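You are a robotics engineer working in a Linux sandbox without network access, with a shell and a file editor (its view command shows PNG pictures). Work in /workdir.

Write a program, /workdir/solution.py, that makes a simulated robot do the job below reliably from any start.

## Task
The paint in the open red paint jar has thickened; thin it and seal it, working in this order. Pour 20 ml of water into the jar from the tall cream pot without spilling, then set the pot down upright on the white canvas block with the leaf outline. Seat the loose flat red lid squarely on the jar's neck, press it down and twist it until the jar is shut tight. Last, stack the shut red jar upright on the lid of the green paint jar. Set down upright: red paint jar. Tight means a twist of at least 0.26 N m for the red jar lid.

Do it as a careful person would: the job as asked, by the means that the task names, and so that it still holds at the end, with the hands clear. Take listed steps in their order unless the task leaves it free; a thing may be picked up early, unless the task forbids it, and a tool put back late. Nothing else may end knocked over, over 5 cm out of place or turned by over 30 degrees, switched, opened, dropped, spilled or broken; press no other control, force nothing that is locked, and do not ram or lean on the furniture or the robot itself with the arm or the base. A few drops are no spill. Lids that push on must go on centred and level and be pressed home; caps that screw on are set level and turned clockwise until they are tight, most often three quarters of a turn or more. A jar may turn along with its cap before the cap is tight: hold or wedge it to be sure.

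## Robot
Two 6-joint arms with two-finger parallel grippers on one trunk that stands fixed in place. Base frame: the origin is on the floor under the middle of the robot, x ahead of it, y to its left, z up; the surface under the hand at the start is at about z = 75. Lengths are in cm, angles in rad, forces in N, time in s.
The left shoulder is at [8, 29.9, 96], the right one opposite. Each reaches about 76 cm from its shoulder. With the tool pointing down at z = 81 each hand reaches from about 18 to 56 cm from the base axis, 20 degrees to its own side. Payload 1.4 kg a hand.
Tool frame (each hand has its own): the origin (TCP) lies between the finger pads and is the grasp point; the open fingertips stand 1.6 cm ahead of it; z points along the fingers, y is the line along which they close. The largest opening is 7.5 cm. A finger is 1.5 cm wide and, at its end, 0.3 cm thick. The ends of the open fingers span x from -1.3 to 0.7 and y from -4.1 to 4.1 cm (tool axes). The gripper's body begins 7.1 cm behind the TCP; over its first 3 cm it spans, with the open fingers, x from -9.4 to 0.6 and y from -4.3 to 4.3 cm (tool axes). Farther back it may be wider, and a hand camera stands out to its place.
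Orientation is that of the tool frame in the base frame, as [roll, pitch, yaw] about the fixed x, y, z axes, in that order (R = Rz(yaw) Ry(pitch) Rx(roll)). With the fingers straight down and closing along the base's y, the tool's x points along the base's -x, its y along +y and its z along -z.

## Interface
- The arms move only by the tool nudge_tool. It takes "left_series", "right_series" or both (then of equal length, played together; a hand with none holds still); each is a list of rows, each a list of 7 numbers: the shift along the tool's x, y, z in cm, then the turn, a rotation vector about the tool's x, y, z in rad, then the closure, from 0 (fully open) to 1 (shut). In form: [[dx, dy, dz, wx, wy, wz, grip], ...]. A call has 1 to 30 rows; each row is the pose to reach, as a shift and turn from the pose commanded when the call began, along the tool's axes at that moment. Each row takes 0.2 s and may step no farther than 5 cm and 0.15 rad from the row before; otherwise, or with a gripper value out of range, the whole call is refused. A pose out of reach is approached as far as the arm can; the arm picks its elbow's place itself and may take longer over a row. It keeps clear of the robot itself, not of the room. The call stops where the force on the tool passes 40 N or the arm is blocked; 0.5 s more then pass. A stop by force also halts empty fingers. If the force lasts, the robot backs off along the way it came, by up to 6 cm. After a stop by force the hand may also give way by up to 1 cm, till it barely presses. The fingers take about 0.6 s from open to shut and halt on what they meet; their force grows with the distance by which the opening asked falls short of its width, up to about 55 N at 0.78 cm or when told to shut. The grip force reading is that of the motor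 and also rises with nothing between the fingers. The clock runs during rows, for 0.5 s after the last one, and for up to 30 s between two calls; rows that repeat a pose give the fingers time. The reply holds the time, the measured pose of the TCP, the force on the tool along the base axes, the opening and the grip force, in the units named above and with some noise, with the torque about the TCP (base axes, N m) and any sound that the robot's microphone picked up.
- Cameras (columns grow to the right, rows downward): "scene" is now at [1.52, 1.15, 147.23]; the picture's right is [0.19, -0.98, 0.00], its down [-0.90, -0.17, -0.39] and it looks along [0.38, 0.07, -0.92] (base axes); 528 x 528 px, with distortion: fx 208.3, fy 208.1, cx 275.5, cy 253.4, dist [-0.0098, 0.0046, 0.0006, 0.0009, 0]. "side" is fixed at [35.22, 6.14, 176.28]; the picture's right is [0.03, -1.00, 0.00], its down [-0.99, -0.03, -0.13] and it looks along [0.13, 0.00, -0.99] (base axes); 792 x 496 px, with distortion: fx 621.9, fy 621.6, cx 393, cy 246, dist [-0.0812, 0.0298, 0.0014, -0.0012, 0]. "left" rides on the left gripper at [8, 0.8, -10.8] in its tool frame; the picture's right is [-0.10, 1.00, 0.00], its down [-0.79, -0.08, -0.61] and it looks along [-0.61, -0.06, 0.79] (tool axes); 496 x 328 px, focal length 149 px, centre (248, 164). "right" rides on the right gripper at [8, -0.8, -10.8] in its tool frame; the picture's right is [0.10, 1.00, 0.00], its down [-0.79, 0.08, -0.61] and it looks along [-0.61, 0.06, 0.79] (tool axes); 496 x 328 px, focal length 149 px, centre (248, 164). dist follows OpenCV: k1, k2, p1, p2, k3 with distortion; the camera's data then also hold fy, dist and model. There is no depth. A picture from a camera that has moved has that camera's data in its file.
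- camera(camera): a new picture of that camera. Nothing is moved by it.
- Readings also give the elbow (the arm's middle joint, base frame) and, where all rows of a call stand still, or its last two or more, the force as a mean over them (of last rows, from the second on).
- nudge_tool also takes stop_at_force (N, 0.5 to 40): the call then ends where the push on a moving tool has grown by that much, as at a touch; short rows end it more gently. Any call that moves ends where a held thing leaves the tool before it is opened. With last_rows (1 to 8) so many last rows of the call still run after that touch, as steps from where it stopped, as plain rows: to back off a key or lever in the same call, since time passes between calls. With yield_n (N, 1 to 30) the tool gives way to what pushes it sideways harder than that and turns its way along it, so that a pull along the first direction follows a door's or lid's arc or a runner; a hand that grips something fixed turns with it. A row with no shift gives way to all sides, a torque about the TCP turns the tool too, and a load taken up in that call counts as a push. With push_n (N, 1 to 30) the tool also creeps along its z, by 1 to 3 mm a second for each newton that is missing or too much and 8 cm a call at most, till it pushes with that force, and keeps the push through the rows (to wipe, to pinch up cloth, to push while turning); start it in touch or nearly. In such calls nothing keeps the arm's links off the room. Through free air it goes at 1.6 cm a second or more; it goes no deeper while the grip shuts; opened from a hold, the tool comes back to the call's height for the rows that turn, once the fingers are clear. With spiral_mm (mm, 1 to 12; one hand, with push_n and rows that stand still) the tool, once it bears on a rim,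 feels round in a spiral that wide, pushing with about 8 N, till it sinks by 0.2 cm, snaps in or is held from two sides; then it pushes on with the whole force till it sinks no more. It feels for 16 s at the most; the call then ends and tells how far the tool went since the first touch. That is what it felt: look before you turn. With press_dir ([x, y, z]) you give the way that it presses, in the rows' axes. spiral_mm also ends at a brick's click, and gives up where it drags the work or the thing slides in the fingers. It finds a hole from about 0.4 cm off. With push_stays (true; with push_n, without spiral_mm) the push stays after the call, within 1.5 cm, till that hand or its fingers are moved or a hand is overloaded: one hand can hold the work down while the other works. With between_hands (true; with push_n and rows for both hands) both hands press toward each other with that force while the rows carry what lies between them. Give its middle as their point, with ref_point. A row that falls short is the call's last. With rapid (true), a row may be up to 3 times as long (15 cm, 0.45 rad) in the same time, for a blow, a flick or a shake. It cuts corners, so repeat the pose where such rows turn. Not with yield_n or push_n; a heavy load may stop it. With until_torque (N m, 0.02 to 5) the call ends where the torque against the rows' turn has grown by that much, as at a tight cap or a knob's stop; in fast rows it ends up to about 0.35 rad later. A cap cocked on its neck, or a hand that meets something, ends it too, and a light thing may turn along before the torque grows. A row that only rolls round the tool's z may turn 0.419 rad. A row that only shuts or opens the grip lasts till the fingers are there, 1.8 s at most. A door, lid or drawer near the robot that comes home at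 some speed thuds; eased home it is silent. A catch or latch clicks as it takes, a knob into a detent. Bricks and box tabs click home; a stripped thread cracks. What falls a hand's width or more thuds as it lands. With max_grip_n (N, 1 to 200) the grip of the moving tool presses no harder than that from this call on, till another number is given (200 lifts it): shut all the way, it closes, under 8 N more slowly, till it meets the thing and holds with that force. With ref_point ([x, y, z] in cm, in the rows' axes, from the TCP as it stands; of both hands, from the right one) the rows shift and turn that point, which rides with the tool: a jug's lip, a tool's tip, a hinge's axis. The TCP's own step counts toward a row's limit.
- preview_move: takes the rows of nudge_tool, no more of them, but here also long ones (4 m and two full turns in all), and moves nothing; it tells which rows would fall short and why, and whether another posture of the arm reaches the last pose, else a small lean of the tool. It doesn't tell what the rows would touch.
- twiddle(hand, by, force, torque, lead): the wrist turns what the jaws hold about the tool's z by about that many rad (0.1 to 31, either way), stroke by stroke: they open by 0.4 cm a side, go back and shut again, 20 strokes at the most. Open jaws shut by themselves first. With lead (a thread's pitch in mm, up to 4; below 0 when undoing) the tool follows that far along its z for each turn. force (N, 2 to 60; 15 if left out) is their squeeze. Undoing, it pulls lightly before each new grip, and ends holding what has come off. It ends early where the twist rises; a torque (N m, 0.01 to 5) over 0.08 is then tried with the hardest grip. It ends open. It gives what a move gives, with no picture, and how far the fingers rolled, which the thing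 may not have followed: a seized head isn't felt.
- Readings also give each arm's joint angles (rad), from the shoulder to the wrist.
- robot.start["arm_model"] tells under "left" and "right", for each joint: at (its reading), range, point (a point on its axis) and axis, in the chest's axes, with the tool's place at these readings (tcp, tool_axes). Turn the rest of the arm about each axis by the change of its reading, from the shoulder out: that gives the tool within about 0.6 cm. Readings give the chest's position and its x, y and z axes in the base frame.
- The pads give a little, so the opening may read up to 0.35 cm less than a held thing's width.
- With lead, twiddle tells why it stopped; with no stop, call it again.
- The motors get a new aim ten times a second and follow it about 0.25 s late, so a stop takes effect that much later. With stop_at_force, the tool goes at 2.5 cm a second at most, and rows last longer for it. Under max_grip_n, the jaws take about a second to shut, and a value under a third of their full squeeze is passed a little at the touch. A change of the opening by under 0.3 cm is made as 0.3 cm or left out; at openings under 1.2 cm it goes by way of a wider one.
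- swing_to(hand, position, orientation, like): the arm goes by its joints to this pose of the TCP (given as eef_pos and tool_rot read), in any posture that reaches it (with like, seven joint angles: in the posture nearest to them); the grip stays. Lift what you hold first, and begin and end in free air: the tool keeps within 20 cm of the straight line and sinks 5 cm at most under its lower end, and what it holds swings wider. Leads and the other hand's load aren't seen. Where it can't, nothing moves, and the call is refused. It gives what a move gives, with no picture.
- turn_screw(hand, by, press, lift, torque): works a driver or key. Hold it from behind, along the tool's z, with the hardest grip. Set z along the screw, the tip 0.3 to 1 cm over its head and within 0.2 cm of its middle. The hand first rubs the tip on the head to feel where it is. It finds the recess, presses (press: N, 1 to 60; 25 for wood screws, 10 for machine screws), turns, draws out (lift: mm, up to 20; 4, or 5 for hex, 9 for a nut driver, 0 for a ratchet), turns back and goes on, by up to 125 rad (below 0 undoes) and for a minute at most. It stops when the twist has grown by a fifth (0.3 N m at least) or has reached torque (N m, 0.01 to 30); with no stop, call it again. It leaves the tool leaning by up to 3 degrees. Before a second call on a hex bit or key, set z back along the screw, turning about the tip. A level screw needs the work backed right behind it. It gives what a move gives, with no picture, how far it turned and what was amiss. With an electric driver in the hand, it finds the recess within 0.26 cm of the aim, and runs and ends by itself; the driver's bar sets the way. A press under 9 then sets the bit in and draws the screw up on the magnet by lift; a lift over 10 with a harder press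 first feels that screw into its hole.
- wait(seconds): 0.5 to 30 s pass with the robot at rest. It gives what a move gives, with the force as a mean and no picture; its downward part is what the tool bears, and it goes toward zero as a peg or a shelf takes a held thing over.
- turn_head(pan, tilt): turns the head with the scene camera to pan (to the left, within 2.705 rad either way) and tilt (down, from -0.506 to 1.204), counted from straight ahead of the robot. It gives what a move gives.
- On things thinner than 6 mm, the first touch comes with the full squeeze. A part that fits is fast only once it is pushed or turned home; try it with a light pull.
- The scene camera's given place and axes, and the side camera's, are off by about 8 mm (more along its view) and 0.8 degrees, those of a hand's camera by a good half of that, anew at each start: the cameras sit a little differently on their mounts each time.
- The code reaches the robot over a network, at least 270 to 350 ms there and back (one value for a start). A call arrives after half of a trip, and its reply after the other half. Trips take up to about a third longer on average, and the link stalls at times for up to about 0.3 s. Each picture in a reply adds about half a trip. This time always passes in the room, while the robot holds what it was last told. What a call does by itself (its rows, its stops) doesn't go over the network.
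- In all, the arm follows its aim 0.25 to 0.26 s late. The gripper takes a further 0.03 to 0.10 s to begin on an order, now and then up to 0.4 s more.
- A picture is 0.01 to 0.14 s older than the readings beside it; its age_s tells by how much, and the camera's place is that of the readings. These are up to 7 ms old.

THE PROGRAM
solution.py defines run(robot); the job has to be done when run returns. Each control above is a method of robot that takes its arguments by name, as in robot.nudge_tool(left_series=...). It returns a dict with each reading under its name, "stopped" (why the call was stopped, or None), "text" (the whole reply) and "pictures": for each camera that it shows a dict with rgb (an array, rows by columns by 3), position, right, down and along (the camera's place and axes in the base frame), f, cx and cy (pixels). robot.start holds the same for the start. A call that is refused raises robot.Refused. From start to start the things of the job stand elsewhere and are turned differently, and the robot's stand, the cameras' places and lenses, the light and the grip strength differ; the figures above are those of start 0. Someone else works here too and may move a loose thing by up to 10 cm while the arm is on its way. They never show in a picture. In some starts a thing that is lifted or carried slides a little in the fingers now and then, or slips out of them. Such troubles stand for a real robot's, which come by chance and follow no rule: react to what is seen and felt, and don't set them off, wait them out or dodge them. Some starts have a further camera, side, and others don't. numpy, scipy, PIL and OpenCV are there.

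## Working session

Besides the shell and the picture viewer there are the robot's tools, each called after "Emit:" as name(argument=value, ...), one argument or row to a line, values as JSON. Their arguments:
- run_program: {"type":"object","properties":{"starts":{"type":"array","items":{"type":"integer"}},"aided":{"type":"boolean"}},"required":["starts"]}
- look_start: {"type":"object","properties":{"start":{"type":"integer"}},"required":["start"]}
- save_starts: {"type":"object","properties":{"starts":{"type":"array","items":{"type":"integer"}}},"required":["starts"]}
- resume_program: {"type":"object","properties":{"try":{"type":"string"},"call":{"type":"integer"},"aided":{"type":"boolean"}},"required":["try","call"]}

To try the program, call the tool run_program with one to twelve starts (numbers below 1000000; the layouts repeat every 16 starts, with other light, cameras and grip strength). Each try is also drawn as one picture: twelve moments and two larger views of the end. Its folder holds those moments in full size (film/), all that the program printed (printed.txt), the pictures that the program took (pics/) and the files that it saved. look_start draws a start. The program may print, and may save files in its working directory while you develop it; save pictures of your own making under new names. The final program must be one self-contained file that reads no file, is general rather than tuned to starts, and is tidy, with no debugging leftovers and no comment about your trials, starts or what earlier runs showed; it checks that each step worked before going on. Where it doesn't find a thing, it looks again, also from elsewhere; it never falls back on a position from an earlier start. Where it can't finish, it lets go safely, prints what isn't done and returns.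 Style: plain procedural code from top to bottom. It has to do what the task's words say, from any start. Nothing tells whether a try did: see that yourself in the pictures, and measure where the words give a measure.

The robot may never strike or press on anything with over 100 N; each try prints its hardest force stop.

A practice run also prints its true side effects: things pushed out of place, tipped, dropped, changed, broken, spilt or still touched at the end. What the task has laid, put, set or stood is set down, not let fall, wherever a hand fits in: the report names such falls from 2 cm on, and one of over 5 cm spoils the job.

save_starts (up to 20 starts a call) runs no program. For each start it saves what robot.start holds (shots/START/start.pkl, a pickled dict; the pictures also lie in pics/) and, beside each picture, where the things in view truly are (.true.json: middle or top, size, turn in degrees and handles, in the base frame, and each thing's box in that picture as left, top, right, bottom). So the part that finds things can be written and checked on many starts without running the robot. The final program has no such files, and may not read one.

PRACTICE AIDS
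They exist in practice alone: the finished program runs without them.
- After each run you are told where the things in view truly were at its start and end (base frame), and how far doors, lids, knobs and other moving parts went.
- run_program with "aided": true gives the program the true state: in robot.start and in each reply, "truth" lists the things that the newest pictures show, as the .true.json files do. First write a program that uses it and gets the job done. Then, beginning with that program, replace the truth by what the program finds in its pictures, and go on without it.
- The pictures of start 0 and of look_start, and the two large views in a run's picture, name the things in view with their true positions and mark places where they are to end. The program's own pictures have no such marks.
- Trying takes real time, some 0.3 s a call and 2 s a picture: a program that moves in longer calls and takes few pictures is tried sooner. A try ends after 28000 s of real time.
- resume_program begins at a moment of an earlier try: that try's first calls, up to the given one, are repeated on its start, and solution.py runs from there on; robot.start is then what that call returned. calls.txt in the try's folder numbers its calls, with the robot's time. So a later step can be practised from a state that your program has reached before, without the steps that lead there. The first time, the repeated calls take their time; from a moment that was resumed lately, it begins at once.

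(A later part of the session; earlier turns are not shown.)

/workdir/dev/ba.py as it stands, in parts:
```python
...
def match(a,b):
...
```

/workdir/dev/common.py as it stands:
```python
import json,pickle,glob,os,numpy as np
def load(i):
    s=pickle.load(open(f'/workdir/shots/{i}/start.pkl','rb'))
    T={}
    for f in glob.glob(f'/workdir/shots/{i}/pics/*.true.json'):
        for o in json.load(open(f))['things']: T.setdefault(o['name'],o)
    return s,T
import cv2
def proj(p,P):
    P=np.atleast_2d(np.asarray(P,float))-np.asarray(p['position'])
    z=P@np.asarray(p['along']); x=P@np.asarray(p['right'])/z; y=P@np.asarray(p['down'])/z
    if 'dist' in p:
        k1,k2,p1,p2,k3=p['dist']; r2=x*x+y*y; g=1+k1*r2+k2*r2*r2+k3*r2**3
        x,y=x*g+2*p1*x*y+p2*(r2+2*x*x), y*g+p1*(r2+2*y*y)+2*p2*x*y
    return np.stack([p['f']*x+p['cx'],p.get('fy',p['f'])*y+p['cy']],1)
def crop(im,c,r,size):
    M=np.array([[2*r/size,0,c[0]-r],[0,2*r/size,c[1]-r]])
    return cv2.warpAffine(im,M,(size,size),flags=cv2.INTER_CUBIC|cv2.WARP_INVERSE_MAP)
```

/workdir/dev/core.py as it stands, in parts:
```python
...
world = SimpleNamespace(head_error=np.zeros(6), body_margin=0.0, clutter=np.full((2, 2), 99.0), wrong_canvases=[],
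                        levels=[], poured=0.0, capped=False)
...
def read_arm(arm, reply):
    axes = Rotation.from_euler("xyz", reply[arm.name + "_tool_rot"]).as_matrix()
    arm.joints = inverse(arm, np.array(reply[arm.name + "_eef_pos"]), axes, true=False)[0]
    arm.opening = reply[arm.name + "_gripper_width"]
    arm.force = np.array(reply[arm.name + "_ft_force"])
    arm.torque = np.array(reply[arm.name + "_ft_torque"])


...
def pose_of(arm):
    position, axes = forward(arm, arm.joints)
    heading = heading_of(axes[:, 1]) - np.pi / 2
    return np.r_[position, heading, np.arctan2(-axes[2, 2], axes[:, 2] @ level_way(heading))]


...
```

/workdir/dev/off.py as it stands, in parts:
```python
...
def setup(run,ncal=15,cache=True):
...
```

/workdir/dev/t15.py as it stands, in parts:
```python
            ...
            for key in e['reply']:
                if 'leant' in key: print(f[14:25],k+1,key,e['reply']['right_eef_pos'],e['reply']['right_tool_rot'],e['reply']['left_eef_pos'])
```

Emit:
run_program(
  starts=[96,97,98,99,100,101],
  aided=true,
)

```text
start 96: the program ran to its end; ended at 729 s after 367 calls; force stops 0; side effects: none; picture: runs/038_start96/film.png
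truly, at the start (base frame, cm): brush pot middle [50.1, 9.2, 80.0], turned -2.0 degrees; red paint jar middle [53.0, 31.9, 78.0], turned -171.0 degrees; leaf canvas block middle [42.8, -15.1, 75.8], turned 84.0 degrees; green paint jar middle [63.0, 11.8, 78.0], turned -45.0 degrees; red jar lid middle [42.0, 19.8, 75.7], turned -180.0 degrees; juice cup middle [73.6, -16.0, 79.9], turned 180.0 degrees; green jar lid middle [63.0, 11.8, 80.6], turned -45.0 degrees; water bottle middle [83.2, -25.6, 89.4], turned 158.0 degrees
truly, at the end (base frame, cm): brush pot middle [42.1, -15.2, 81.6], turned -44.0 degrees; red paint jar middle [63.3, 11.8, 84.3], turned -141.0 degrees; leaf canvas block middle [42.8, -15.1, 75.8], turned 84.0 degrees; green paint jar middle [63.0, 11.8, 78.0], turned -45.0 degrees
75.  ] moved [0.44 0.12 0.  ] score 0.88
#93 wood on pot 0.00
#107 ring 0.20 -0.26 0.55 0.98
#110 (6.5/2.2) #110 level 1.79 poured 0.0
#110 pot shift [-0.35  0.    0.  ] score 0.41
#113 tilt 1.230 is 1.228 #114 (6.7/1.5) #114 level 1.80 poured 0.2
#116 tilt 1.270 is 1.271 #117 (5.8/1.5) #117 level 1.81 poured 0.2
#119 tilt 1.310 is 1.311 #120 (3.8/1.4) #120 level 1.93 poured 3.1
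#122 tilt 1.350 is 1.349 #123 (7.6/1.8) #123 level 2.33 poured 12.7
#125 tilt 1.373 is 1.379 #126 (8.1/1.8) #126 level 2.76 poured 23.0
#128 (7.7/2.2) #128 level 2.72 poured 22.0
#128 poured 22 ml
#132 wood on leaf canvas 0.00
#135 set down pot: [-0.6   0.16 -0.21  0.01  0.03]
#141 sight pot [ 42.11 -16.85  76.6 ] moved [-0.44 -0.14  0.  ] score 0.81
#141 pot on canvas at [ 0.19 -0.42  1.6 ]
#146 sight red lid [43.19 18.31 75.  ] moved [ 0.04 -0.32  0.  ] score 0.84
#148 wood on red lid 0.00
#162 sight red jar [37.54  4.06 75.  ] moved [ 0.14 -0.5   0.  ] score 0.44
#162 lid in hand [-0.07 -0.    1.85] [ 0.09 -0.05  1.85] 0.75
#169 touch [ 0.04  0.07 -0.12]
#174 touch [-0.03  0.03  0.02]
#180 touch [0.07 0.05 0.  ]
#186 touch [-0.1   0.14 -0.03]
#192 touch [-0.07  0.02 -0.02]
#198 touch [-0.06  0.18  0.  ]
#204 touch [-0.08  0.01  0.03]
#210 touch [ 0.07  0.06 -0.02]
#216 touch [-0.11  0.09 -0.03]
#222 touch [-0.26  0.17 -0.68]
#225 twisted: [-0.03  0.29 -0.17  0.01  0.  ] T [-0.13  0.02  0.05] F [ 2.9 -1.9  7.6]
#226 meeting [43.49 16.38 84.  ] [43.49 16.38 85.7   0.7   0.1 ]
#256 turned 1.40 twist 0.06
#286 turned 1.40 twist 0.29
#296 turned 0.14 twist 0.34
#298 turned 0.20 twist 0.42
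#300 turned 0.26 twist 0.48
#302 turned 0.32 twist 0.47
#304 turned 0.38 twist 0.59
#306 turned 0.44 twist 0.88
#308 the lid is tight: 0.88 N m read
#315 set down red jar: [-0.07 -0.02  0.    0.   -0.  ]
#322 sight red jar [43.86 15.96 75.  ] moved [-0.14 -0.04  0.  ] score 0.74
#331   [331] STOPPED stopped in row 5 (left hand): the held thing left the tool; the commanded pose is now the measured one
#331   [331] stopped in row 5 (left hand) : the held thing left the tool; the commanded pose is now the measured one
#331 the red jar slipped from the left hand
#341 sight red jar [46.43 14.73 75.  ] moved [-0.2  -0.34  0.  ] score 0.76
#354 sight green jar [64.34  9.67 75.  ] moved [ 1.32 -0.1   0.  ] score 0.72
#360 set down red jar: [-0.07  0.19  0.23  0.   -0.  ]
#366 sight red jar [64.58  9.41 81.3 ] moved [ 0.24 -0.26  0.  ] score 0.72
#366 stacked off by [ 0.24 -0.26  6.3 ]
#367 done
#367 cpu 23

start 97: the program ran to its end; ended at 387 s after 144 calls; force stops 0; side effects: none; picture: runs/038_start97/film.png
truly, at the start (base frame, cm): brush pot middle [30.3, -20.0, 80.0], turned -130.0 degrees; red paint jar middle [41.3, -1.4, 78.0], turned 88.0 degrees; leaf canvas block middle [18.9, -45.2, 75.8], turned -122.0 degrees; green paint jar middle [37.4, -27.5, 78.0], turned -90.0 degrees; green jar lid middle [37.4, -27.5, 80.6], turned -90.0 degrees; yellow jar lid middle [43.6, -35.4, 80.6], turned -81.0 degrees; yellow paint jar middle [43.6, -35.4, 78.0], turned -81.0 degrees; red jar lid middle [28.2, -7.0, 75.7], turned 135.0 degrees; juice cup middle [37.2, -59.9, 79.9], turned 135.0 degrees
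truly, at the end (base frame, cm): brush pot middle [30.6, -18.0, 80.0], turned -133.0 degrees; red paint jar middle [41.3, -1.4, 78.0], turned 88.0 degrees; leaf canvas block middle [18.9, -45.2, 75.8], turned -122.0 degrees; green paint jar middle [37.4, -27.5, 78.0], turned -90.0 degrees; juice cup middle [37.2, -59.9, 79.9], turned 135.0 degrees; green jar lid middle [37.4, -27.5, 80.6], turned -90.0 degrees; yellow jar lid middle [43.6, -35.4, 80.6], turned -81.0 degrees; yellow paint jar middle [43.6, -35.4, 78.0], turned -81.0 degrees; water bottle middle [37.2, -73.4, 89.4], turned 113.0 degrees; red jar lid middle [28.2, -7.0, 75.7], turned 135.0 degrees
truly, parts that move: bottle side tripod leg turns from 0 (shut) to 72 (open) degrees: -0 at the start, -0 to -0 on the way, -0 at the end; camera swivel turns from -90 (shut) to 90 (open) degrees: -0 at the start, -0 to -0 on the way, -0 at the end; camera head turns from -30 (shut) to 30 (open) degrees: -0 at the start, -0 to -0 on the way, -0 at the end
#48 calibration: 101 pairs of pictures agree within 0.55 px
#53 sight leaf canvas [ 17.95 -45.16  75.  ] moved [-0.72 -0.16  0.  ] score 0.82
#53 canvas wood 0.00 blank 0.84 marks 1171 round 0.15
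#56 sight red jar [40.63 -0.8  75.  ] moved [-0.04  0.2   0.  ] score 0.63
#56 plan right p0.7 [40.63 -0.8  75.  ] True h 2.27 sw 0.4 side 3.22 bare -2.53
#59 sight red jar [40.61 -0.76 75.  ] moved [-0.02  0.04  0.  ] score 0.66
#63 sight pot [ 29.84 -19.69  75.  ] moved [-0.08 -0.08  0.  ] score 0.97
#65 wood on pot 0.00
#81 ring 0.26 0.04 0.25 0.57
#84 (6.8/2.2) #84 level 1.75 poured 0.0
#84 pot shift [0.15 0.   0.35] score 0.33
#87 tilt 1.230 is 1.234 #88 (6.4/1.7) #88 level 1.76 poured 0.1
#90 tilt 1.270 is 1.274 #91 (6.9/1.6) #91 level 2.06 poured 7.4
#93 tilt 1.310 is 1.305 #94 (7.0/1.4) #94 level 2.09 poured 8.1
#96 tilt 1.348 is 1.347 #97 (7.6/1.4) #97 level 2.11 poured 8.5
#99 tilt 1.385 is 1.385 #100 (9.0/2.8) #100 level 2.51 poured 18.0
#102 tilt 1.391 is 1.395 #103 (8.7/2.7) #103 level 2.65 poured 21.3
#105 (8.8/2.2) #105 level 2.67 poured 22.0
#105 poured 22 ml
#106 no hand can bring the pot to [ 17.9 -45.2  76.6]
#113 set down pot: [-0.16  0.06  0.17  0.   -0.  ]
#122 no hand can bring the pot to [ 18.7 -45.   76.6]
#124 no hand can bring the pot to [ 18.7 -45.   76.6]
#126 no hand can bring the pot to [ 18.7 -45.   76.6]
#128 no hand can bring the pot to [ 18.7 -45.   76.6]
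#130 no hand can bring the pot to [ 18.7 -45.   76.6]
#140 no hand can bring the pot to [ 18.7 -45.   76.6]
#144 no hand can bring the pot to [ 18.7 -45.   76.6]
#144 not done: standing the pot on the leaf canvas; shutting the red jar tight; stacking the red jar on the green jar
#144 cpu 152

start 98: the program ran to its end; ended at 595 s after 298 calls; force stops 0; side effects: none; picture: runs/038_start98/film.png
truly, at the start (base frame, cm): brush pot middle [43.5, -4.1, 80.0], turned 79.0 degrees; red paint jar middle [46.0, 14.7, 78.0], turned -15.0 degrees; leaf canvas block middle [39.4, -16.4, 75.8], turned -179.0 degrees; green paint jar middle [61.8, -3.0, 78.0], turned -45.0 degrees; red jar lid middle [40.8, 5.0, 75.7], turned 180.0 degrees; framed basket painting middle [60.6, -74.3, 101.9], turned 144.0 degrees; green jar lid middle [61.8, -3.0, 80.6], turned -45.0 degrees
truly, at the end (base frame, cm): brush pot middle [39.5, -16.7, 81.6], turned 108.0 degrees; red paint jar middle [61.9, -3.4, 84.3], turned -104.0 degrees; leaf canvas block middle [39.4, -16.4, 75.8], turned -179.0 degrees; green paint jar middle [61.8, -3.0, 78.0], turned -45.0 degrees; sponge middle [53.0, 52.0, 76.6]
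 0.74 -0.18  0.  ] score 0.93
#53 canvas wood 0.00 blank 1.00 marks 65 round 0.00
#57 sight red jar [46.84 14.43 75.  ] moved [-0.16  0.1   0.  ] score 0.58
#57 plan right p0.55 [32  8 75] False h 2.44 sw 0.8 side 1.74 bare 1.28
#62 sight red jar [47.06 14.73 75.  ] moved [0.22 0.3  0.  ] score 0.56
#77 set down red jar: [-0.33 -0.17 -0.1   0.    0.01]
#83 sight red jar [32.26  7.22 75.  ] moved [ 0.26 -0.78  0.  ] score 0.64
#83 plan right p0.55 [32.26  7.22 75.  ] True h 2.44 sw 0.8 side 1.49 bare 0.97
#86 sight red jar [32.48  7.14 75.  ] moved [ 0.22 -0.08  0.  ] score 0.64
#90 sight pot [44.51 -4.55 75.  ] moved [ 0.28 -0.14  0.  ] score 0.94
#92 wood on pot 0.12
#105 ring 0.08 -0.44 0.48 0.86
#108 (6.0/2.2) #108 level 1.82 poured 0.0
#108 pot shift [-0.25 -0.   -0.2 ] score 0.42
#111 tilt 1.230 is 1.228 #112 (5.0/2.0) #112 level 1.83 poured 0.1
#114 tilt 1.270 is 1.272 #115 (4.8/1.9) #115 level 1.83 poured 0.1
#117 tilt 1.310 is 1.313 #118 (4.0/1.3) #118 level 2.17 poured 8.3
#120 tilt 1.347 is 1.346 #121 (4.9/1.6) #121 level 2.58 poured 18.0
#123 tilt 1.353 is 1.355 #124 (6.5/1.4) #124 level 2.78 poured 22.9
#126 (3.5/0.5) #126 level 2.72 poured 21.4
#126 poured 21 ml
#130 wood on leaf canvas 0.00
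#133 set down pot: [-0.28  0.04 -0.21 -0.    0.02]
#139 sight pot [ 40.18 -17.05  76.6 ] moved [-0.56 -0.2   0.  ] score 0.93
#139 pot on canvas at [0.56 0.2  1.6 ]
#144 sight red lid [41.69  4.57 75.  ] moved [-0.1  -0.18  0.  ] score 0.90
#146 wood on red lid 0.00
#160 sight red jar [32.18  6.88 75.  ] moved [-0.3  -0.26  0.  ] score 0.51
#160 lid in hand [ 0.18 -0.    2.05] [0.16 0.01 2.05] 0.77
#167 touch [-0.06  0.07 -0.18]
#173 touch [-0.06  0.43 -0.71]
#176 twisted: [-0.1   0.03 -0.05  0.01 -0.01] T [-0.04 -0.01  0.04] F [ 3.1 -3.2  7.5]
#177 meeting [44.11 10.38 84.  ] [44.11 10.38 85.7   0.7   0.1 ]
#208 turned 1.40 twist 0.05
#234 turned 1.26 twist 0.32
#236 turned 1.32 twist 0.34
#238 turned 1.38 twist 0.40
#240 turned 1.44 twist 0.47
#250 turned 0.14 twist 0.46
#252 turned 0.20 twist 0.54
#254 turned 0.26 twist 0.84
#256 the lid is tight: 0.84 N m read
#265 set down red jar: [-0.   -0.09 -0.   -0.   -0.  ]
#273 sight red jar [44.08 10.1  75.  ] moved [0.08 0.1  0.  ] score 0.83
#283 sight green jar [62.88 -3.61 75.  ] moved [ 0.54 -0.18  0.  ] score 0.71
#291 set down red jar: [-0.23 -0.3  -0.4  -0.01  0.01]
#297 sight red jar [62.44 -3.93 81.3 ] moved [-0.44 -0.32  0.  ] score 0.85
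#297 stacked off by [-0.44 -0.32  6.3 ]
#298 done
#298 cpu 22

start 99: the program ran to its end; ended at 659 s after 349 calls; force stops 0; side effects: none; picture: runs/038_start99/film.png
truly, at the start (base frame, cm): brush pot middle [40.4, 2.7, 80.0], turned -126.0 degrees; red paint jar middle [38.9, 24.0, 78.0], turned 12.0 degrees; leaf canvas block middle [40.0, -16.9, 75.8], turned -168.0 degrees; green paint jar middle [59.6, 7.0, 78.0], turned -45.0 degrees; red jar lid middle [38.6, 15.0, 75.7], turned 180.0 degrees; green jar lid middle [59.6, 7.0, 80.6], turned -45.0 degrees; juice cup middle [63.6, -16.0, 79.9], turned 180.0 degrees
truly, at the end (base frame, cm): brush pot middle [40.3, -17.3, 81.6], turned -113.0 degrees; red paint jar middle [60.0, 6.8, 84.3], turned -156.0 degrees; leaf canvas block middle [40.0, -16.9, 75.8], turned -168.0 degrees; green paint jar middle [59.6, 7.0, 78.0], turned -45.0 degrees; sponge middle [53.0, 62.0, 76.6]; framed basket painting middle [60.6, -64.3, 101.9], turned 144.0 degrees
truly, parts that move: bottle side tripod leg turns from 0 (shut) to 72 (open) degrees: -0 at the start, -0 to -0 on the way, -0 at the end; camera swivel turns from -90 (shut) to 90 (open) degrees: -0 at the start, -0 to -0 on the way, -0 at the end; camera head turns from -30 (shut) to 30 (open) degrees: -0 at the start, -0 to -0 on the way, -0 at the end
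4) #105 level 1.89 poured 0.0
#105 pot shift [-0.35  0.    0.3 ] score 0.50
#108 tilt 1.230 is 1.227 #109 (5.3/1.5) #109 level 1.88 poured -0.1
#111 tilt 1.270 is 1.267 #112 (4.1/1.7) #112 level 1.86 poured -0.5
#114 tilt 1.310 is 1.311 #115 (3.9/1.2) #115 level 1.99 poured 2.6
#117 tilt 1.350 is 1.353 #118 (6.0/2.3) #118 level 2.22 poured 8.2
#120 tilt 1.388 is 1.393 #121 (6.6/3.4) #121 level 2.57 poured 16.6
#123 tilt 1.397 is 1.396 #124 (3.8/1.1) #124 level 2.54 poured 15.8
#126 tilt 1.409 is 1.406 #127 (7.2/3.3) #127 level 2.88 poured 24.2
#129 (11.1/2.3) #129 level 2.84 poured 23.0
#129 poured 23 ml
#130 the level shows 23 ml instead of 20 ml
#133 wood on leaf canvas 0.00
#135 set down pot: [-0.17 -0.21 -0.18 -0.01  0.01]
#141 sight pot [ 39.42 -17.21  76.6 ] moved [-0.48 -0.52  0.  ] score 0.89
#141 pot on canvas at [0.58 0.4  1.6 ]
#146 sight red lid [37.57 15.07 75.  ] moved [-0.08 -0.1   0.  ] score 0.81
#148 wood on red lid 0.00
#158 sight red jar [30.24 10.16 75.  ] moved [ 0.18 -0.04  0.  ] score 0.39
#158 lid in hand [ 0.26 -0.    1.96] [ 0.29 -0.07  1.96] 0.68
#165 touch [-0.01 -0.01 -0.09]
#171 touch [-0.07  0.06 -0.01]
#177 touch [ 0.01  0.07 -0.01]
#183 touch [0.04 0.08 0.02]
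#189 touch [-0.12  0.16 -0.01]
#195 touch [-0.02 -0.01 -0.01]
#200 touch [-0.02  0.12 -0.02]
#206 touch [-0.04 -0.15 -0.03]
#212 touch [-0.08  0.13  0.01]
#216 touch [ 0.03  0.04 -0.03]
#222 touch [ 0.02  0.09 -0.01]
#227 sight red jar [30.22 10.06 75.  ] moved [-0.02 -0.1   0.  ] score 0.39
#227 lid in hand [ 0.29 -0.07  1.96] [ 0.27 -0.06  1.96] 0.68
#234 touch [ 0.03  0.12 -0.08]
#239 touch [-0.03  0.02  0.01]
#244 touch [ 0.03  0.06 -0.  ]
#250 touch [-0.26  0.33 -0.7 ]
#253 twisted: [-0.14  0.05 -0.08  0.01 -0.01] T [-0.02 -0.04  0.14] F [-0.3  1.1  7. ]
#254 meeting [41.94 16.31 84.  ] [41.94 16.31 85.7   0.87  0.1 ]
#285 turned 1.40 twist 0.03
#303 turned 0.84 twist 0.30
#305 turned 0.90 twist 0.36
#307 turned 0.96 twist 0.42
#309 turned 1.02 twist 0.46
#311 turned 1.08 twist 0.48
#313 turned 1.14 twist 0.54
#315 turned 1.20 twist 0.85
#317 the lid is tight: 0.85 N m read
#322 set down red jar: [ 0.01  0.11 -0.03 -0.01  0.  ]
#329 sight red jar [42.04 16.04 75.  ] moved [0.04 0.04 0.  ] score 0.89
#337 sight green jar [59.    7.24 75.  ] moved [0.86 0.06 0.  ] score 0.70
#342 set down red jar: [ 0.04 -0.06 -0.02 -0.    0.  ]
#348 sight red jar [59.26  7.18 81.3 ] moved [ 0.26 -0.06  0.  ] score 0.82
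#348 stacked off by [ 0.26 -0.06  6.3 ]
#349 done
#349 cpu 23

start 100: the program ran to its end; ended at 794 s after 423 calls; force stops 0; side effects: none; picture: runs/038_start100/film.png
truly, at the start (base frame, cm): brush pot middle [50.0, -11.3, 80.0], turned 180.0 degrees; red paint jar middle [50.8, -2.9, 78.0], turned -106.0 degrees; leaf canvas block middle [52.6, -31.5, 75.8], turned 122.0 degrees; green paint jar middle [63.0, -5.3, 78.0], turned -45.0 degrees; red jar lid middle [42.0, 2.7, 75.7], turned 180.0 degrees; green jar lid middle [63.0, -5.3, 80.6], turned -45.0 degrees
truly, at the end (base frame, cm): brush pot middle [52.4, -31.3, 81.6], turned 159.0 degrees; red paint jar middle [62.6, -5.5, 84.3], turned -88.0 degrees; leaf canvas block middle [52.6, -31.5, 75.8], turned 122.0 degrees; green paint jar middle [63.0, -5.3, 78.0], turned -45.0 degrees
truly, parts that move: bottle side tripod leg turns from 0 (shut) to 72 (open) degrees: -0 at the start, -0 to -0 on the way, -0 at the end; camera swivel turns from -90 (shut) to 90 (open) degrees: -0 at the start, -0 to -0 on the way, -0 at the end; camera head turns from -30 (shut) to 30 (open) degrees: -0 at the start, -0 to -0 on the way, -0 at the end; back tripod leg turns from 0 (shut) to 72 (open) degrees: -0 at the start, -0 to -0 on the way, -0 at the end
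9 (4.7/1.7) #139 level 1.82 poured 0.0
#139 pot shift [-0.25 -0.   -0.2 ] score 0.51
#145 tilt 1.230 is 1.226 #146 (3.7/1.7) #146 level 1.76 poured -0.8
#148 tilt 1.270 is 1.270 #149 (3.5/1.4) #149 level 1.77 poured -0.4
#151 tilt 1.310 is 1.305 #152 (2.7/2.4) #152 level 1.73 poured -1.0
#154 tilt 1.350 is 1.357 #155 (7.0/2.0) #155 level 2.24 poured 11.2
#157 tilt 1.378 is 1.378 #158 (6.9/1.5) #158 level 2.44 poured 16.0
#160 tilt 1.389 is 1.385 #161 (7.0/1.6) #161 level 2.56 poured 18.8
#163 (4.8/2.4) #163 level 2.53 poured 18.1
#163 poured 18 ml
#169 wood on leaf canvas 0.00
#171 set down pot: [-0.18  0.13 -0.1  -0.    0.  ]
#177 sight pot [ 52.78 -32.02  76.6 ] moved [-0.22  0.22  0.  ] score 0.84
#177 pot on canvas at [-0.3  -0.07  1.6 ]
#182 sight red lid [42.88  1.99 75.  ] moved [-0.22 -0.28  0.  ] score 0.91
#184 wood on red lid 0.00
#194 sight red jar [36.04  8.   75.  ] moved [-0.04 -0.1   0.  ] score 0.52
#194 lid in hand [ 0.09 -0.    2.07] [ 0.11 -0.13  2.07] 0.75
#201 touch [-0.2   0.15 -0.35]
#207 touch [-0.23  0.11 -0.04]
#213 touch [-0.19  0.08  0.  ]
#218 touch [-0.12  0.11 -0.03]
#224 touch [-0.03 -0.21 -0.08]
#228 touch [ 0.05  0.11 -0.03]
#234 touch [-0.07  0.12 -0.04]
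#240 touch [-0.07  0.1  -0.  ]
#246 touch [ 0.    0.11 -0.03]
#252 touch [-0.26  0.05  0.01]
#258 touch [-0.11  0.18 -0.01]
#263 sight red jar [36.08  7.96 75.  ] moved [ 0.04 -0.04  0.  ] score 0.34
#263 lid in hand [ 0.11 -0.13  2.07] [ 0.1  -0.14  2.07] 0.81
#270 touch [-0.14  0.09 -0.35]
#274 touch [ 0.09  0.11 -0.04]
#280 touch [-0.11  0.12 -0.04]
#286 touch [ 0.06  0.1  -0.05]
#292 touch [-0.09  0.12 -0.  ]
#298 touch [ 0.07 -0.04 -0.02]
#304 touch [-0.25  0.26 -0.71]
#307 twisted: [-0.09  0.16 -0.    0.01  0.01] T [ 0.05 -0.02  0.11] F [ 3.  -3.3  8.1]
#308 meeting [44.99 11.19 84.  ] [44.99 11.19 85.7   0.7   0.1 ]
#339 turned 1.40 twist 0.04
#363 turned 1.40 twist 0.06
#371 turned 0.28 twist 0.24
#373 turned 0.42 twist 0.37
#375 turned 0.48 twist 0.42
#377 turned 0.54 twist 0.45
#379 turned 0.60 twist 0.45
#381 turned 0.66 twist 0.65
#383 the lid is tight: 0.65 N m read
#392 set down red jar: [-0.23  0.2   0.   -0.   -0.01]
#400 sight red jar [45.94 10.42 75.  ] moved [-0.06  0.42  0.  ] score 0.69
#408 sight green jar [63.86 -6.44 75.  ] moved [-0.18 -0.36  0.  ] score 0.76
#416 set down red jar: [-0.17 -0.06 -0.19  0.    0.01]
#422 sight red jar [63.8 -6.5 81.3] moved [-0.06 -0.06  0.  ] score 0.76
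#422 stacked off by [-0.06 -0.06  6.3 ]
#423 done
#423 cpu 20

start 101: the program ran to its end; ended at 606 s after 291 calls; force stops 0; side effects: spilled 3 ml or g; something was spilt; picture: runs/038_start101/film.png
truly, at the start (base frame, cm): brush pot middle [43.2, -9.7, 80.0], turned 160.0 degrees; red paint jar middle [46.5, 13.8, 78.0], turned -79.0 degrees; leaf canvas block middle [49.4, -25.4, 75.8], turned -2.0 degrees; green paint jar middle [67.8, -3.0, 78.0], turned -45.0 degrees; red jar lid middle [46.8, 5.0, 75.7], turned 180.0 degrees
truly, at the end (base frame, cm): brush pot middle [49.3, -25.5, 81.6], turned 139.0 degrees; red paint jar middle [67.8, -3.5, 84.3], turned -137.0 degrees; leaf canvas block middle [49.4, -25.4, 75.8], turned -2.0 degrees; green paint jar middle [67.8, -3.0, 78.0], turned -45.0 degrees; sponge middle [58.0, 52.0, 76.6]
truly, parts that move: bottle side tripod leg turns from 0 (shut) to 72 (open) degrees: -0 at the start, -0 to -0 on the way, -0 at the end; camera swivel turns from -90 (shut) to 90 (open) degrees: -0 at the start, -0 to -0 on the way, -0 at the end; camera head turns from -30 (shut) to 30 (open) degrees: -0 at the start, -0 to -0 on the way, -0 at the end
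ght p0.55 [38  4 75] False h 2.27 sw 0.4 side 2.97 bare -0.53
#61 sight red jar [46.72 13.83 75.  ] moved [0.1  0.16 0.  ] score 0.65
#72 set down red jar: [ 0.01  0.15 -0.03  0.    0.01]
#78 sight red jar [37.9   4.24 75.  ] moved [-0.1   0.24  0.  ] score 0.61
#78 plan right p0.55 [37.9   4.24 75.  ] True h 2.44 sw 0.4 side 3.39 bare -2.36
#82 sight red jar [37.92  4.58 75.  ] moved [0.02 0.34 0.  ] score 0.48
#86 sight pot [43.25 -9.89 75.  ] moved [ 0.1  -0.26  0.  ] score 0.87
#88 wood on pot 0.05
#100 ring 0.50 -0.10 0.55 0.99
#103 (8.5/1.5) #103 level 1.79 poured 0.0
#103 pot shift [-0.2   0.    0.05] score 0.56
#110 tilt 1.230 is 1.227 #111 (6.9/1.6) #111 level 1.79 poured 0.1
#113 tilt 1.270 is 1.269 #114 (7.6/1.5) #114 level 1.77 poured -0.3
#116 tilt 1.310 is 1.309 #117 (6.4/1.4) #117 level 1.90 poured 2.9
#119 tilt 1.350 is 1.351 #120 (9.0/0.9) #120 level 2.20 poured 9.9
#122 tilt 1.382 is 1.380 #123 (10.1/0.6) #123 level 2.45 poured 15.9
#125 tilt 1.394 is 1.396 #126 (11.4/0.7) #126 level 2.60 poured 19.6
#128 (6.9/1.0) #128 level 2.59 poured 19.5
#128 poured 19 ml
#133 wood on leaf canvas 0.00
#135 set down pot: [-0.33  0.02 -0.25  0.01  0.01]
#141 sight pot [ 48.78 -25.79  76.6 ] moved [-0.32  0.02  0.  ] score 0.86
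#141 pot on canvas at [ 0.32 -0.    1.6 ]
#146 sight red lid [46.93  4.81 75.  ] moved [-0.18 -0.18  0.  ] score 0.88
#148 wood on red lid 0.00
#161 sight red jar [37.8   4.08 75.  ] moved [-0.12 -0.5   0.  ] score 0.41
#161 lid in hand [-0.02  0.    2.  ] [ 0.02 -0.05  2.  ] 0.84
#166 touch [-0.01  0.05 -0.2 ]
#170 touch [ 0.14  0.11 -0.03]
#176 touch [ 0.05  0.08 -0.02]
#180 touch [ 0.05 -0.01  0.01]
#186 touch [-0.16  0.09 -0.68]
#189 twisted: [-0.16  0.37 -0.13  0.01 -0.  ] T [-0.15 -0.09  0.07] F [ 1.2 -0.7  6. ]
#190 meeting [43.71 13.38 84.  ] [43.71 13.38 85.7   0.7   0.1 ]
#224 turned 1.40 twist 0.01
#239 turned 0.42 twist 0.27
#241 turned 0.48 twist 0.35
#243 turned 0.54 twist 0.39
#245 turned 0.60 twist 0.48
#247 turned 0.66 twist 0.47
#249 turned 0.72 twist 0.51
#251 turned 0.78 twist 0.76
#253 the lid is tight: 0.76 N m read
#263 set down red jar: [-0.12 -0.08  0.07  0.   -0.01]
#271 sight red jar [44.14 12.5  75.  ] moved [0.14 0.5  0.  ] score 0.69
#280 sight green jar [68.13 -3.65 75.  ] moved [ 0.82 -0.44  0.  ] score 0.69
#284 set down red jar: [-0.26  0.13 -0.47 -0.    0.  ]
#290 sight red jar [68.23 -4.07 81.3 ] moved [ 0.1  -0.42  0.  ] score 0.72
#290 stacked off by [ 0.1  -0.42  6.3 ]
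#291 done
#291 cpu 23
```

```bash
cd /workdir/dev; cat > t42.py <<'E'
# seat_lid: estimated vs true relative place of lid and jar
from off import *
import sys,re
for run in sys.argv[1:]:
    D,V,T=setup(run)
    txt=open(f'/workdir/runs/{run}/printed.txt').read().splitlines()
    print(run)
    T={o['name']:o for o in D['start'].get('truth',[])}; Ts=[]
    for e in D['log']:
        if not isinstance(e['reply'],tuple): T=dict(T); T.update({o['name']:o for o in e['reply'].get('truth',[])})
        Ts.append(T)
    for l in txt:
        m=re.match(r'#(\d+) (touch|lid in hand)',l)
        if m:
            k=int(m[1]); T=Ts[k-1]; r=D['log'][k-1]['reply']
            if 'left_eef_pos' in r:
                for a in world.arms: read_arm(a,r)
            a=min(world.arms,key=lambda a:abs(a.opening-4.8))
            print(k,m[2][:5],a.name[0],pose_of(a)[:4],'lid',T['red jar lid']['centre'],'jar',T['red paint jar']['centre'],'d',np.subtract(T['red jar lid']['centre'],T['red paint jar']['centre']),'tilt',T['red jar lid']['tilt'])
E
python3 t42.py 038_start99 038_start100 038_start96 2>&1 | cut -c1-170
```

```text
calibration: 103 pairs of pictures agree within 0.53 px
038_start99
158 lid i l [ 31.13  23.59 102.22  -0.02] lid [34.0, 15.1, 85.7] jar [31.2, 9.9, 78.0] d [2.8 5.2 7.7] tilt 0
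165 touch l [29.65 10.85 82.87  1.01] lid [30.6, 10.4, 81.7] jar [31.2, 9.9, 78.0] d [-0.6  0.5  3.7] tilt 0
171 touch l [30.26 10.49 82.86  1.01] lid [31.2, 10.0, 81.7] jar [31.2, 9.8, 78.0] d [0.  0.2 3.7] tilt 0
177 touch l [30.28 10.56 82.86  1.01] lid [31.2, 10.1, 81.7] jar [31.2, 9.8, 78.0] d [0.  0.3 3.7] tilt 0
183 touch l [30.38 10.38 82.89  1.02] lid [31.3, 9.9, 81.7] jar [31.2, 9.9, 78.0] d [0.1 0.  3.7] tilt 0
189 touch l [30.31 10.72 82.86  1.01] lid [31.2, 10.2, 81.7] jar [31.2, 9.9, 78.0] d [0.  0.3 3.7] tilt 0
195 touch l [30.14 10.39 82.86  1.01] lid [31.1, 10.0, 81.7] jar [31.2, 9.8, 78.0] d [-0.1  0.2  3.7] tilt 0
200 touch l [30.48 10.44 82.85  1.02] lid [31.4, 9.9, 81.7] jar [31.2, 9.8, 78.0] d [0.2 0.1 3.7] tilt 0
206 touch l [30.23 10.5  82.84  1.01] lid [31.2, 10.1, 81.7] jar [31.2, 9.8, 78.0] d [0.  0.3 3.7] tilt 1
212 touch l [30.15 10.35 82.88  1.01] lid [31.1, 9.9, 81.7] jar [31.2, 9.8, 78.0] d [-0.1  0.1  3.7] tilt 0
216 touch l [30.6  10.56 82.84  1.01] lid [31.5, 10.1, 81.7] jar [31.2, 9.8, 78.0] d [0.3 0.3 3.7] tilt 1
222 touch l [30.1  10.63 82.85  1.01] lid [31.1, 10.2, 81.7] jar [31.2, 9.8, 78.0] d [-0.1  0.4  3.7] tilt 0
227 lid i l [30.1  10.63 82.85  1.01] lid [34.4, 15.1, 85.7] jar [31.2, 9.8, 78.0] d [3.2 5.3 7.7] tilt 0
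234 touch l [29.66 10.86 82.87  1.02] lid [30.6, 10.4, 81.7] jar [31.2, 9.8, 78.0] d [-0.6  0.6  3.7] tilt 0
239 touch l [30.29 10.34 82.88  1.01] lid [31.3, 10.0, 81.7] jar [31.2, 9.8, 78.0] d [0.1 0.2 3.7] tilt 0
244 touch l [30.27 10.44 82.87  1.02] lid [31.2, 10.0, 81.7] jar [31.2, 9.8, 78.0] d [0.  0.2 3.7] tilt 1
250 touch l [30.06 10.52 82.17  1.01] lid [31.0, 10.2, 81.0] jar [31.0, 10.2, 78.0] d [0. 0. 3.] tilt 1
calibration: 105 pairs of pictures agree within 0.51 px
038_start100
194 lid i l [ 31.74  29.79 101.9   -0.05] lid [37.9, 13.4, 86.1] jar [35.1, 8.3, 78.0] d [2.8 5.1 8.1] tilt 1
201 touch l [35.08  8.69 82.72  1.07] lid [34.1, 8.7, 81.7] jar [35.1, 8.3, 78.0] d [-1.   0.4  3.7] tilt 0
207 touch l [35.75  8.27 82.68  1.07] lid [34.8, 8.4, 81.7] jar [35.1, 8.3, 78.0] d [-0.3  0.1  3.7] tilt 0
213 touch l [35.72  8.3  82.72  1.07] lid [34.8, 8.4, 81.7] jar [35.1, 8.3, 78.0] d [-0.3  0.1  3.7] tilt 0
218 touch l [35.87  8.14 82.69  1.07] lid [34.9, 8.2, 81.7] jar [35.1, 8.3, 78.0] d [-0.2 -0.1  3.7] tilt 0
224 touch l [36.05  8.08 82.64  1.07] lid [35.1, 8.1, 81.6] jar [35.2, 8.1, 78.1] d [-0.1  0.   3.5] tilt 1
228 touch l [35.85  8.24 82.69  1.07] lid [34.8, 8.2, 81.7] jar [35.2, 8.2, 78.0] d [-0.4  0.   3.7] tilt 1
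234 touch l [36.08  8.17 82.68  1.07] lid [35.1, 8.2, 81.7] jar [35.2, 8.2, 78.0] d [-0.1  0.   3.7] tilt 1
240 touch l [35.86  8.48 82.72  1.08] lid [34.8, 8.5, 81.7] jar [35.2, 8.2, 78.0] d [-0.4  0.3  3.7] tilt 1
246 touch l [35.88  8.07 82.69  1.07] lid [34.9, 8.1, 81.7] jar [35.2, 8.2, 78.0] d [-0.3 -0.1  3.7] tilt 1
252 touch l [35.96  8.3  82.73  1.08] lid [35.0, 8.4, 81.7] jar [35.2, 8.2, 78.0] d [-0.2  0.2  3.7] tilt 0
258 touch l [35.63  8.45 82.71  1.07] lid [34.6, 8.4, 81.7] jar [35.2, 8.2, 78.0] d [-0.6  0.2  3.7] tilt 0
263 lid i l [35.63  8.45 82.71  1.07] lid [37.7, 13.5, 86.0] jar [35.2, 8.2, 78.0] d [2.5 5.3 8. ] tilt 0
270 touch l [35.16  8.6  82.71  1.07] lid [34.2, 8.7, 81.7] jar [35.2, 8.2, 78.0] d [-1.   0.5  3.7] tilt 0
274 touch l [36.09  8.23 82.68  1.07] lid [35.1, 8.2, 81.7] jar [35.2, 8.2, 78.0] d [-0.1  0.   3.7] tilt 1
280 touch l [35.82  8.3  82.67  1.07] lid [34.8, 8.4, 81.7] jar [35.2, 8.2, 78.0] d [-0.4  0.2  3.7] tilt 1
286 touch l [36.07  8.09 82.67  1.07] lid [35.1, 8.1, 81.7] jar [35.2, 8.1, 78.0] d [-0.1  0.   3.7] tilt 1
292 touch l [36.01  8.37 82.71  1.07] lid [35.0, 8.4, 81.7] jar [35.2, 8.1, 78.0] d [-0.2  0.3  3.7] tilt 0
298 touch l [35.9   8.05 82.69  1.06] lid [34.9, 8.1, 81.7] jar [35.2, 8.1, 78.0] d [-0.3  0.   3.7] tilt 1
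304 touch l [35.92  8.28 82.    1.07] lid [34.9, 8.4, 81.0] jar [34.9, 8.4, 78.0] d [0. 0. 3.] tilt 1
calibration: 104 pairs of pictures agree within 0.56 px
038_start96
162 lid i l [ 30.73  24.85 101.92  -0.01] lid [39.4, 10.8, 85.7] jar [36.9, 5.4, 78.0] d [2.5 5.4 7.7] tilt 0
169 touch l [36.9   4.65 82.73  1.01] lid [36.2, 5.7, 81.7] jar [36.9, 5.4, 78.0] d [-0.7  0.3  3.7] tilt 1
174 touch l [37.52  4.2  82.75  1.02] lid [36.8, 5.2, 81.7] jar [36.9, 5.4, 78.0] d [-0.1 -0.2  3.7] tilt 1
180 touch l [37.55  4.27 82.73  1.02] lid [36.8, 5.3, 81.7] jar [36.9, 5.4, 78.0] d [-0.1 -0.1  3.7] tilt 1
186 touch l [37.45  4.17 82.7   1.02] lid [36.7, 5.2, 81.7] jar [36.9, 5.4, 78.0] d [-0.2 -0.2  3.7] tilt 1
192 touch l [37.57  4.31 82.71  1.01] lid [36.9, 5.4, 81.7] jar [37.0, 5.3, 78.0] d [-0.1  0.1  3.7] tilt 1
198 touch l [37.31  4.31 82.73  1.02] lid [36.5, 5.2, 81.7] jar [37.0, 5.3, 78.0] d [-0.5 -0.1  3.7] tilt 0
204 touch l [37.63  4.06 82.76  1.01] lid [36.9, 5.1, 81.7] jar [36.9, 5.4, 78.0] d [ 0.  -0.3  3.7] tilt 1
210 touch l [37.56  4.43 82.71  1.02] lid [36.7, 5.4, 81.7] jar [37.0, 5.3, 78.0] d [-0.3  0.1  3.7] tilt 1
216 touch l [37.32  4.04 82.7   1.02] lid [36.6, 5.0, 81.7] jar [37.0, 5.3, 78.0] d [-0.4 -0.3  3.7] tilt 1
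222 touch l [37.52  4.42 82.05  1.01] lid [36.8, 5.5, 81.0] jar [36.7, 5.5, 78.0] d [0.1 0.  3. ] tilt 1
```

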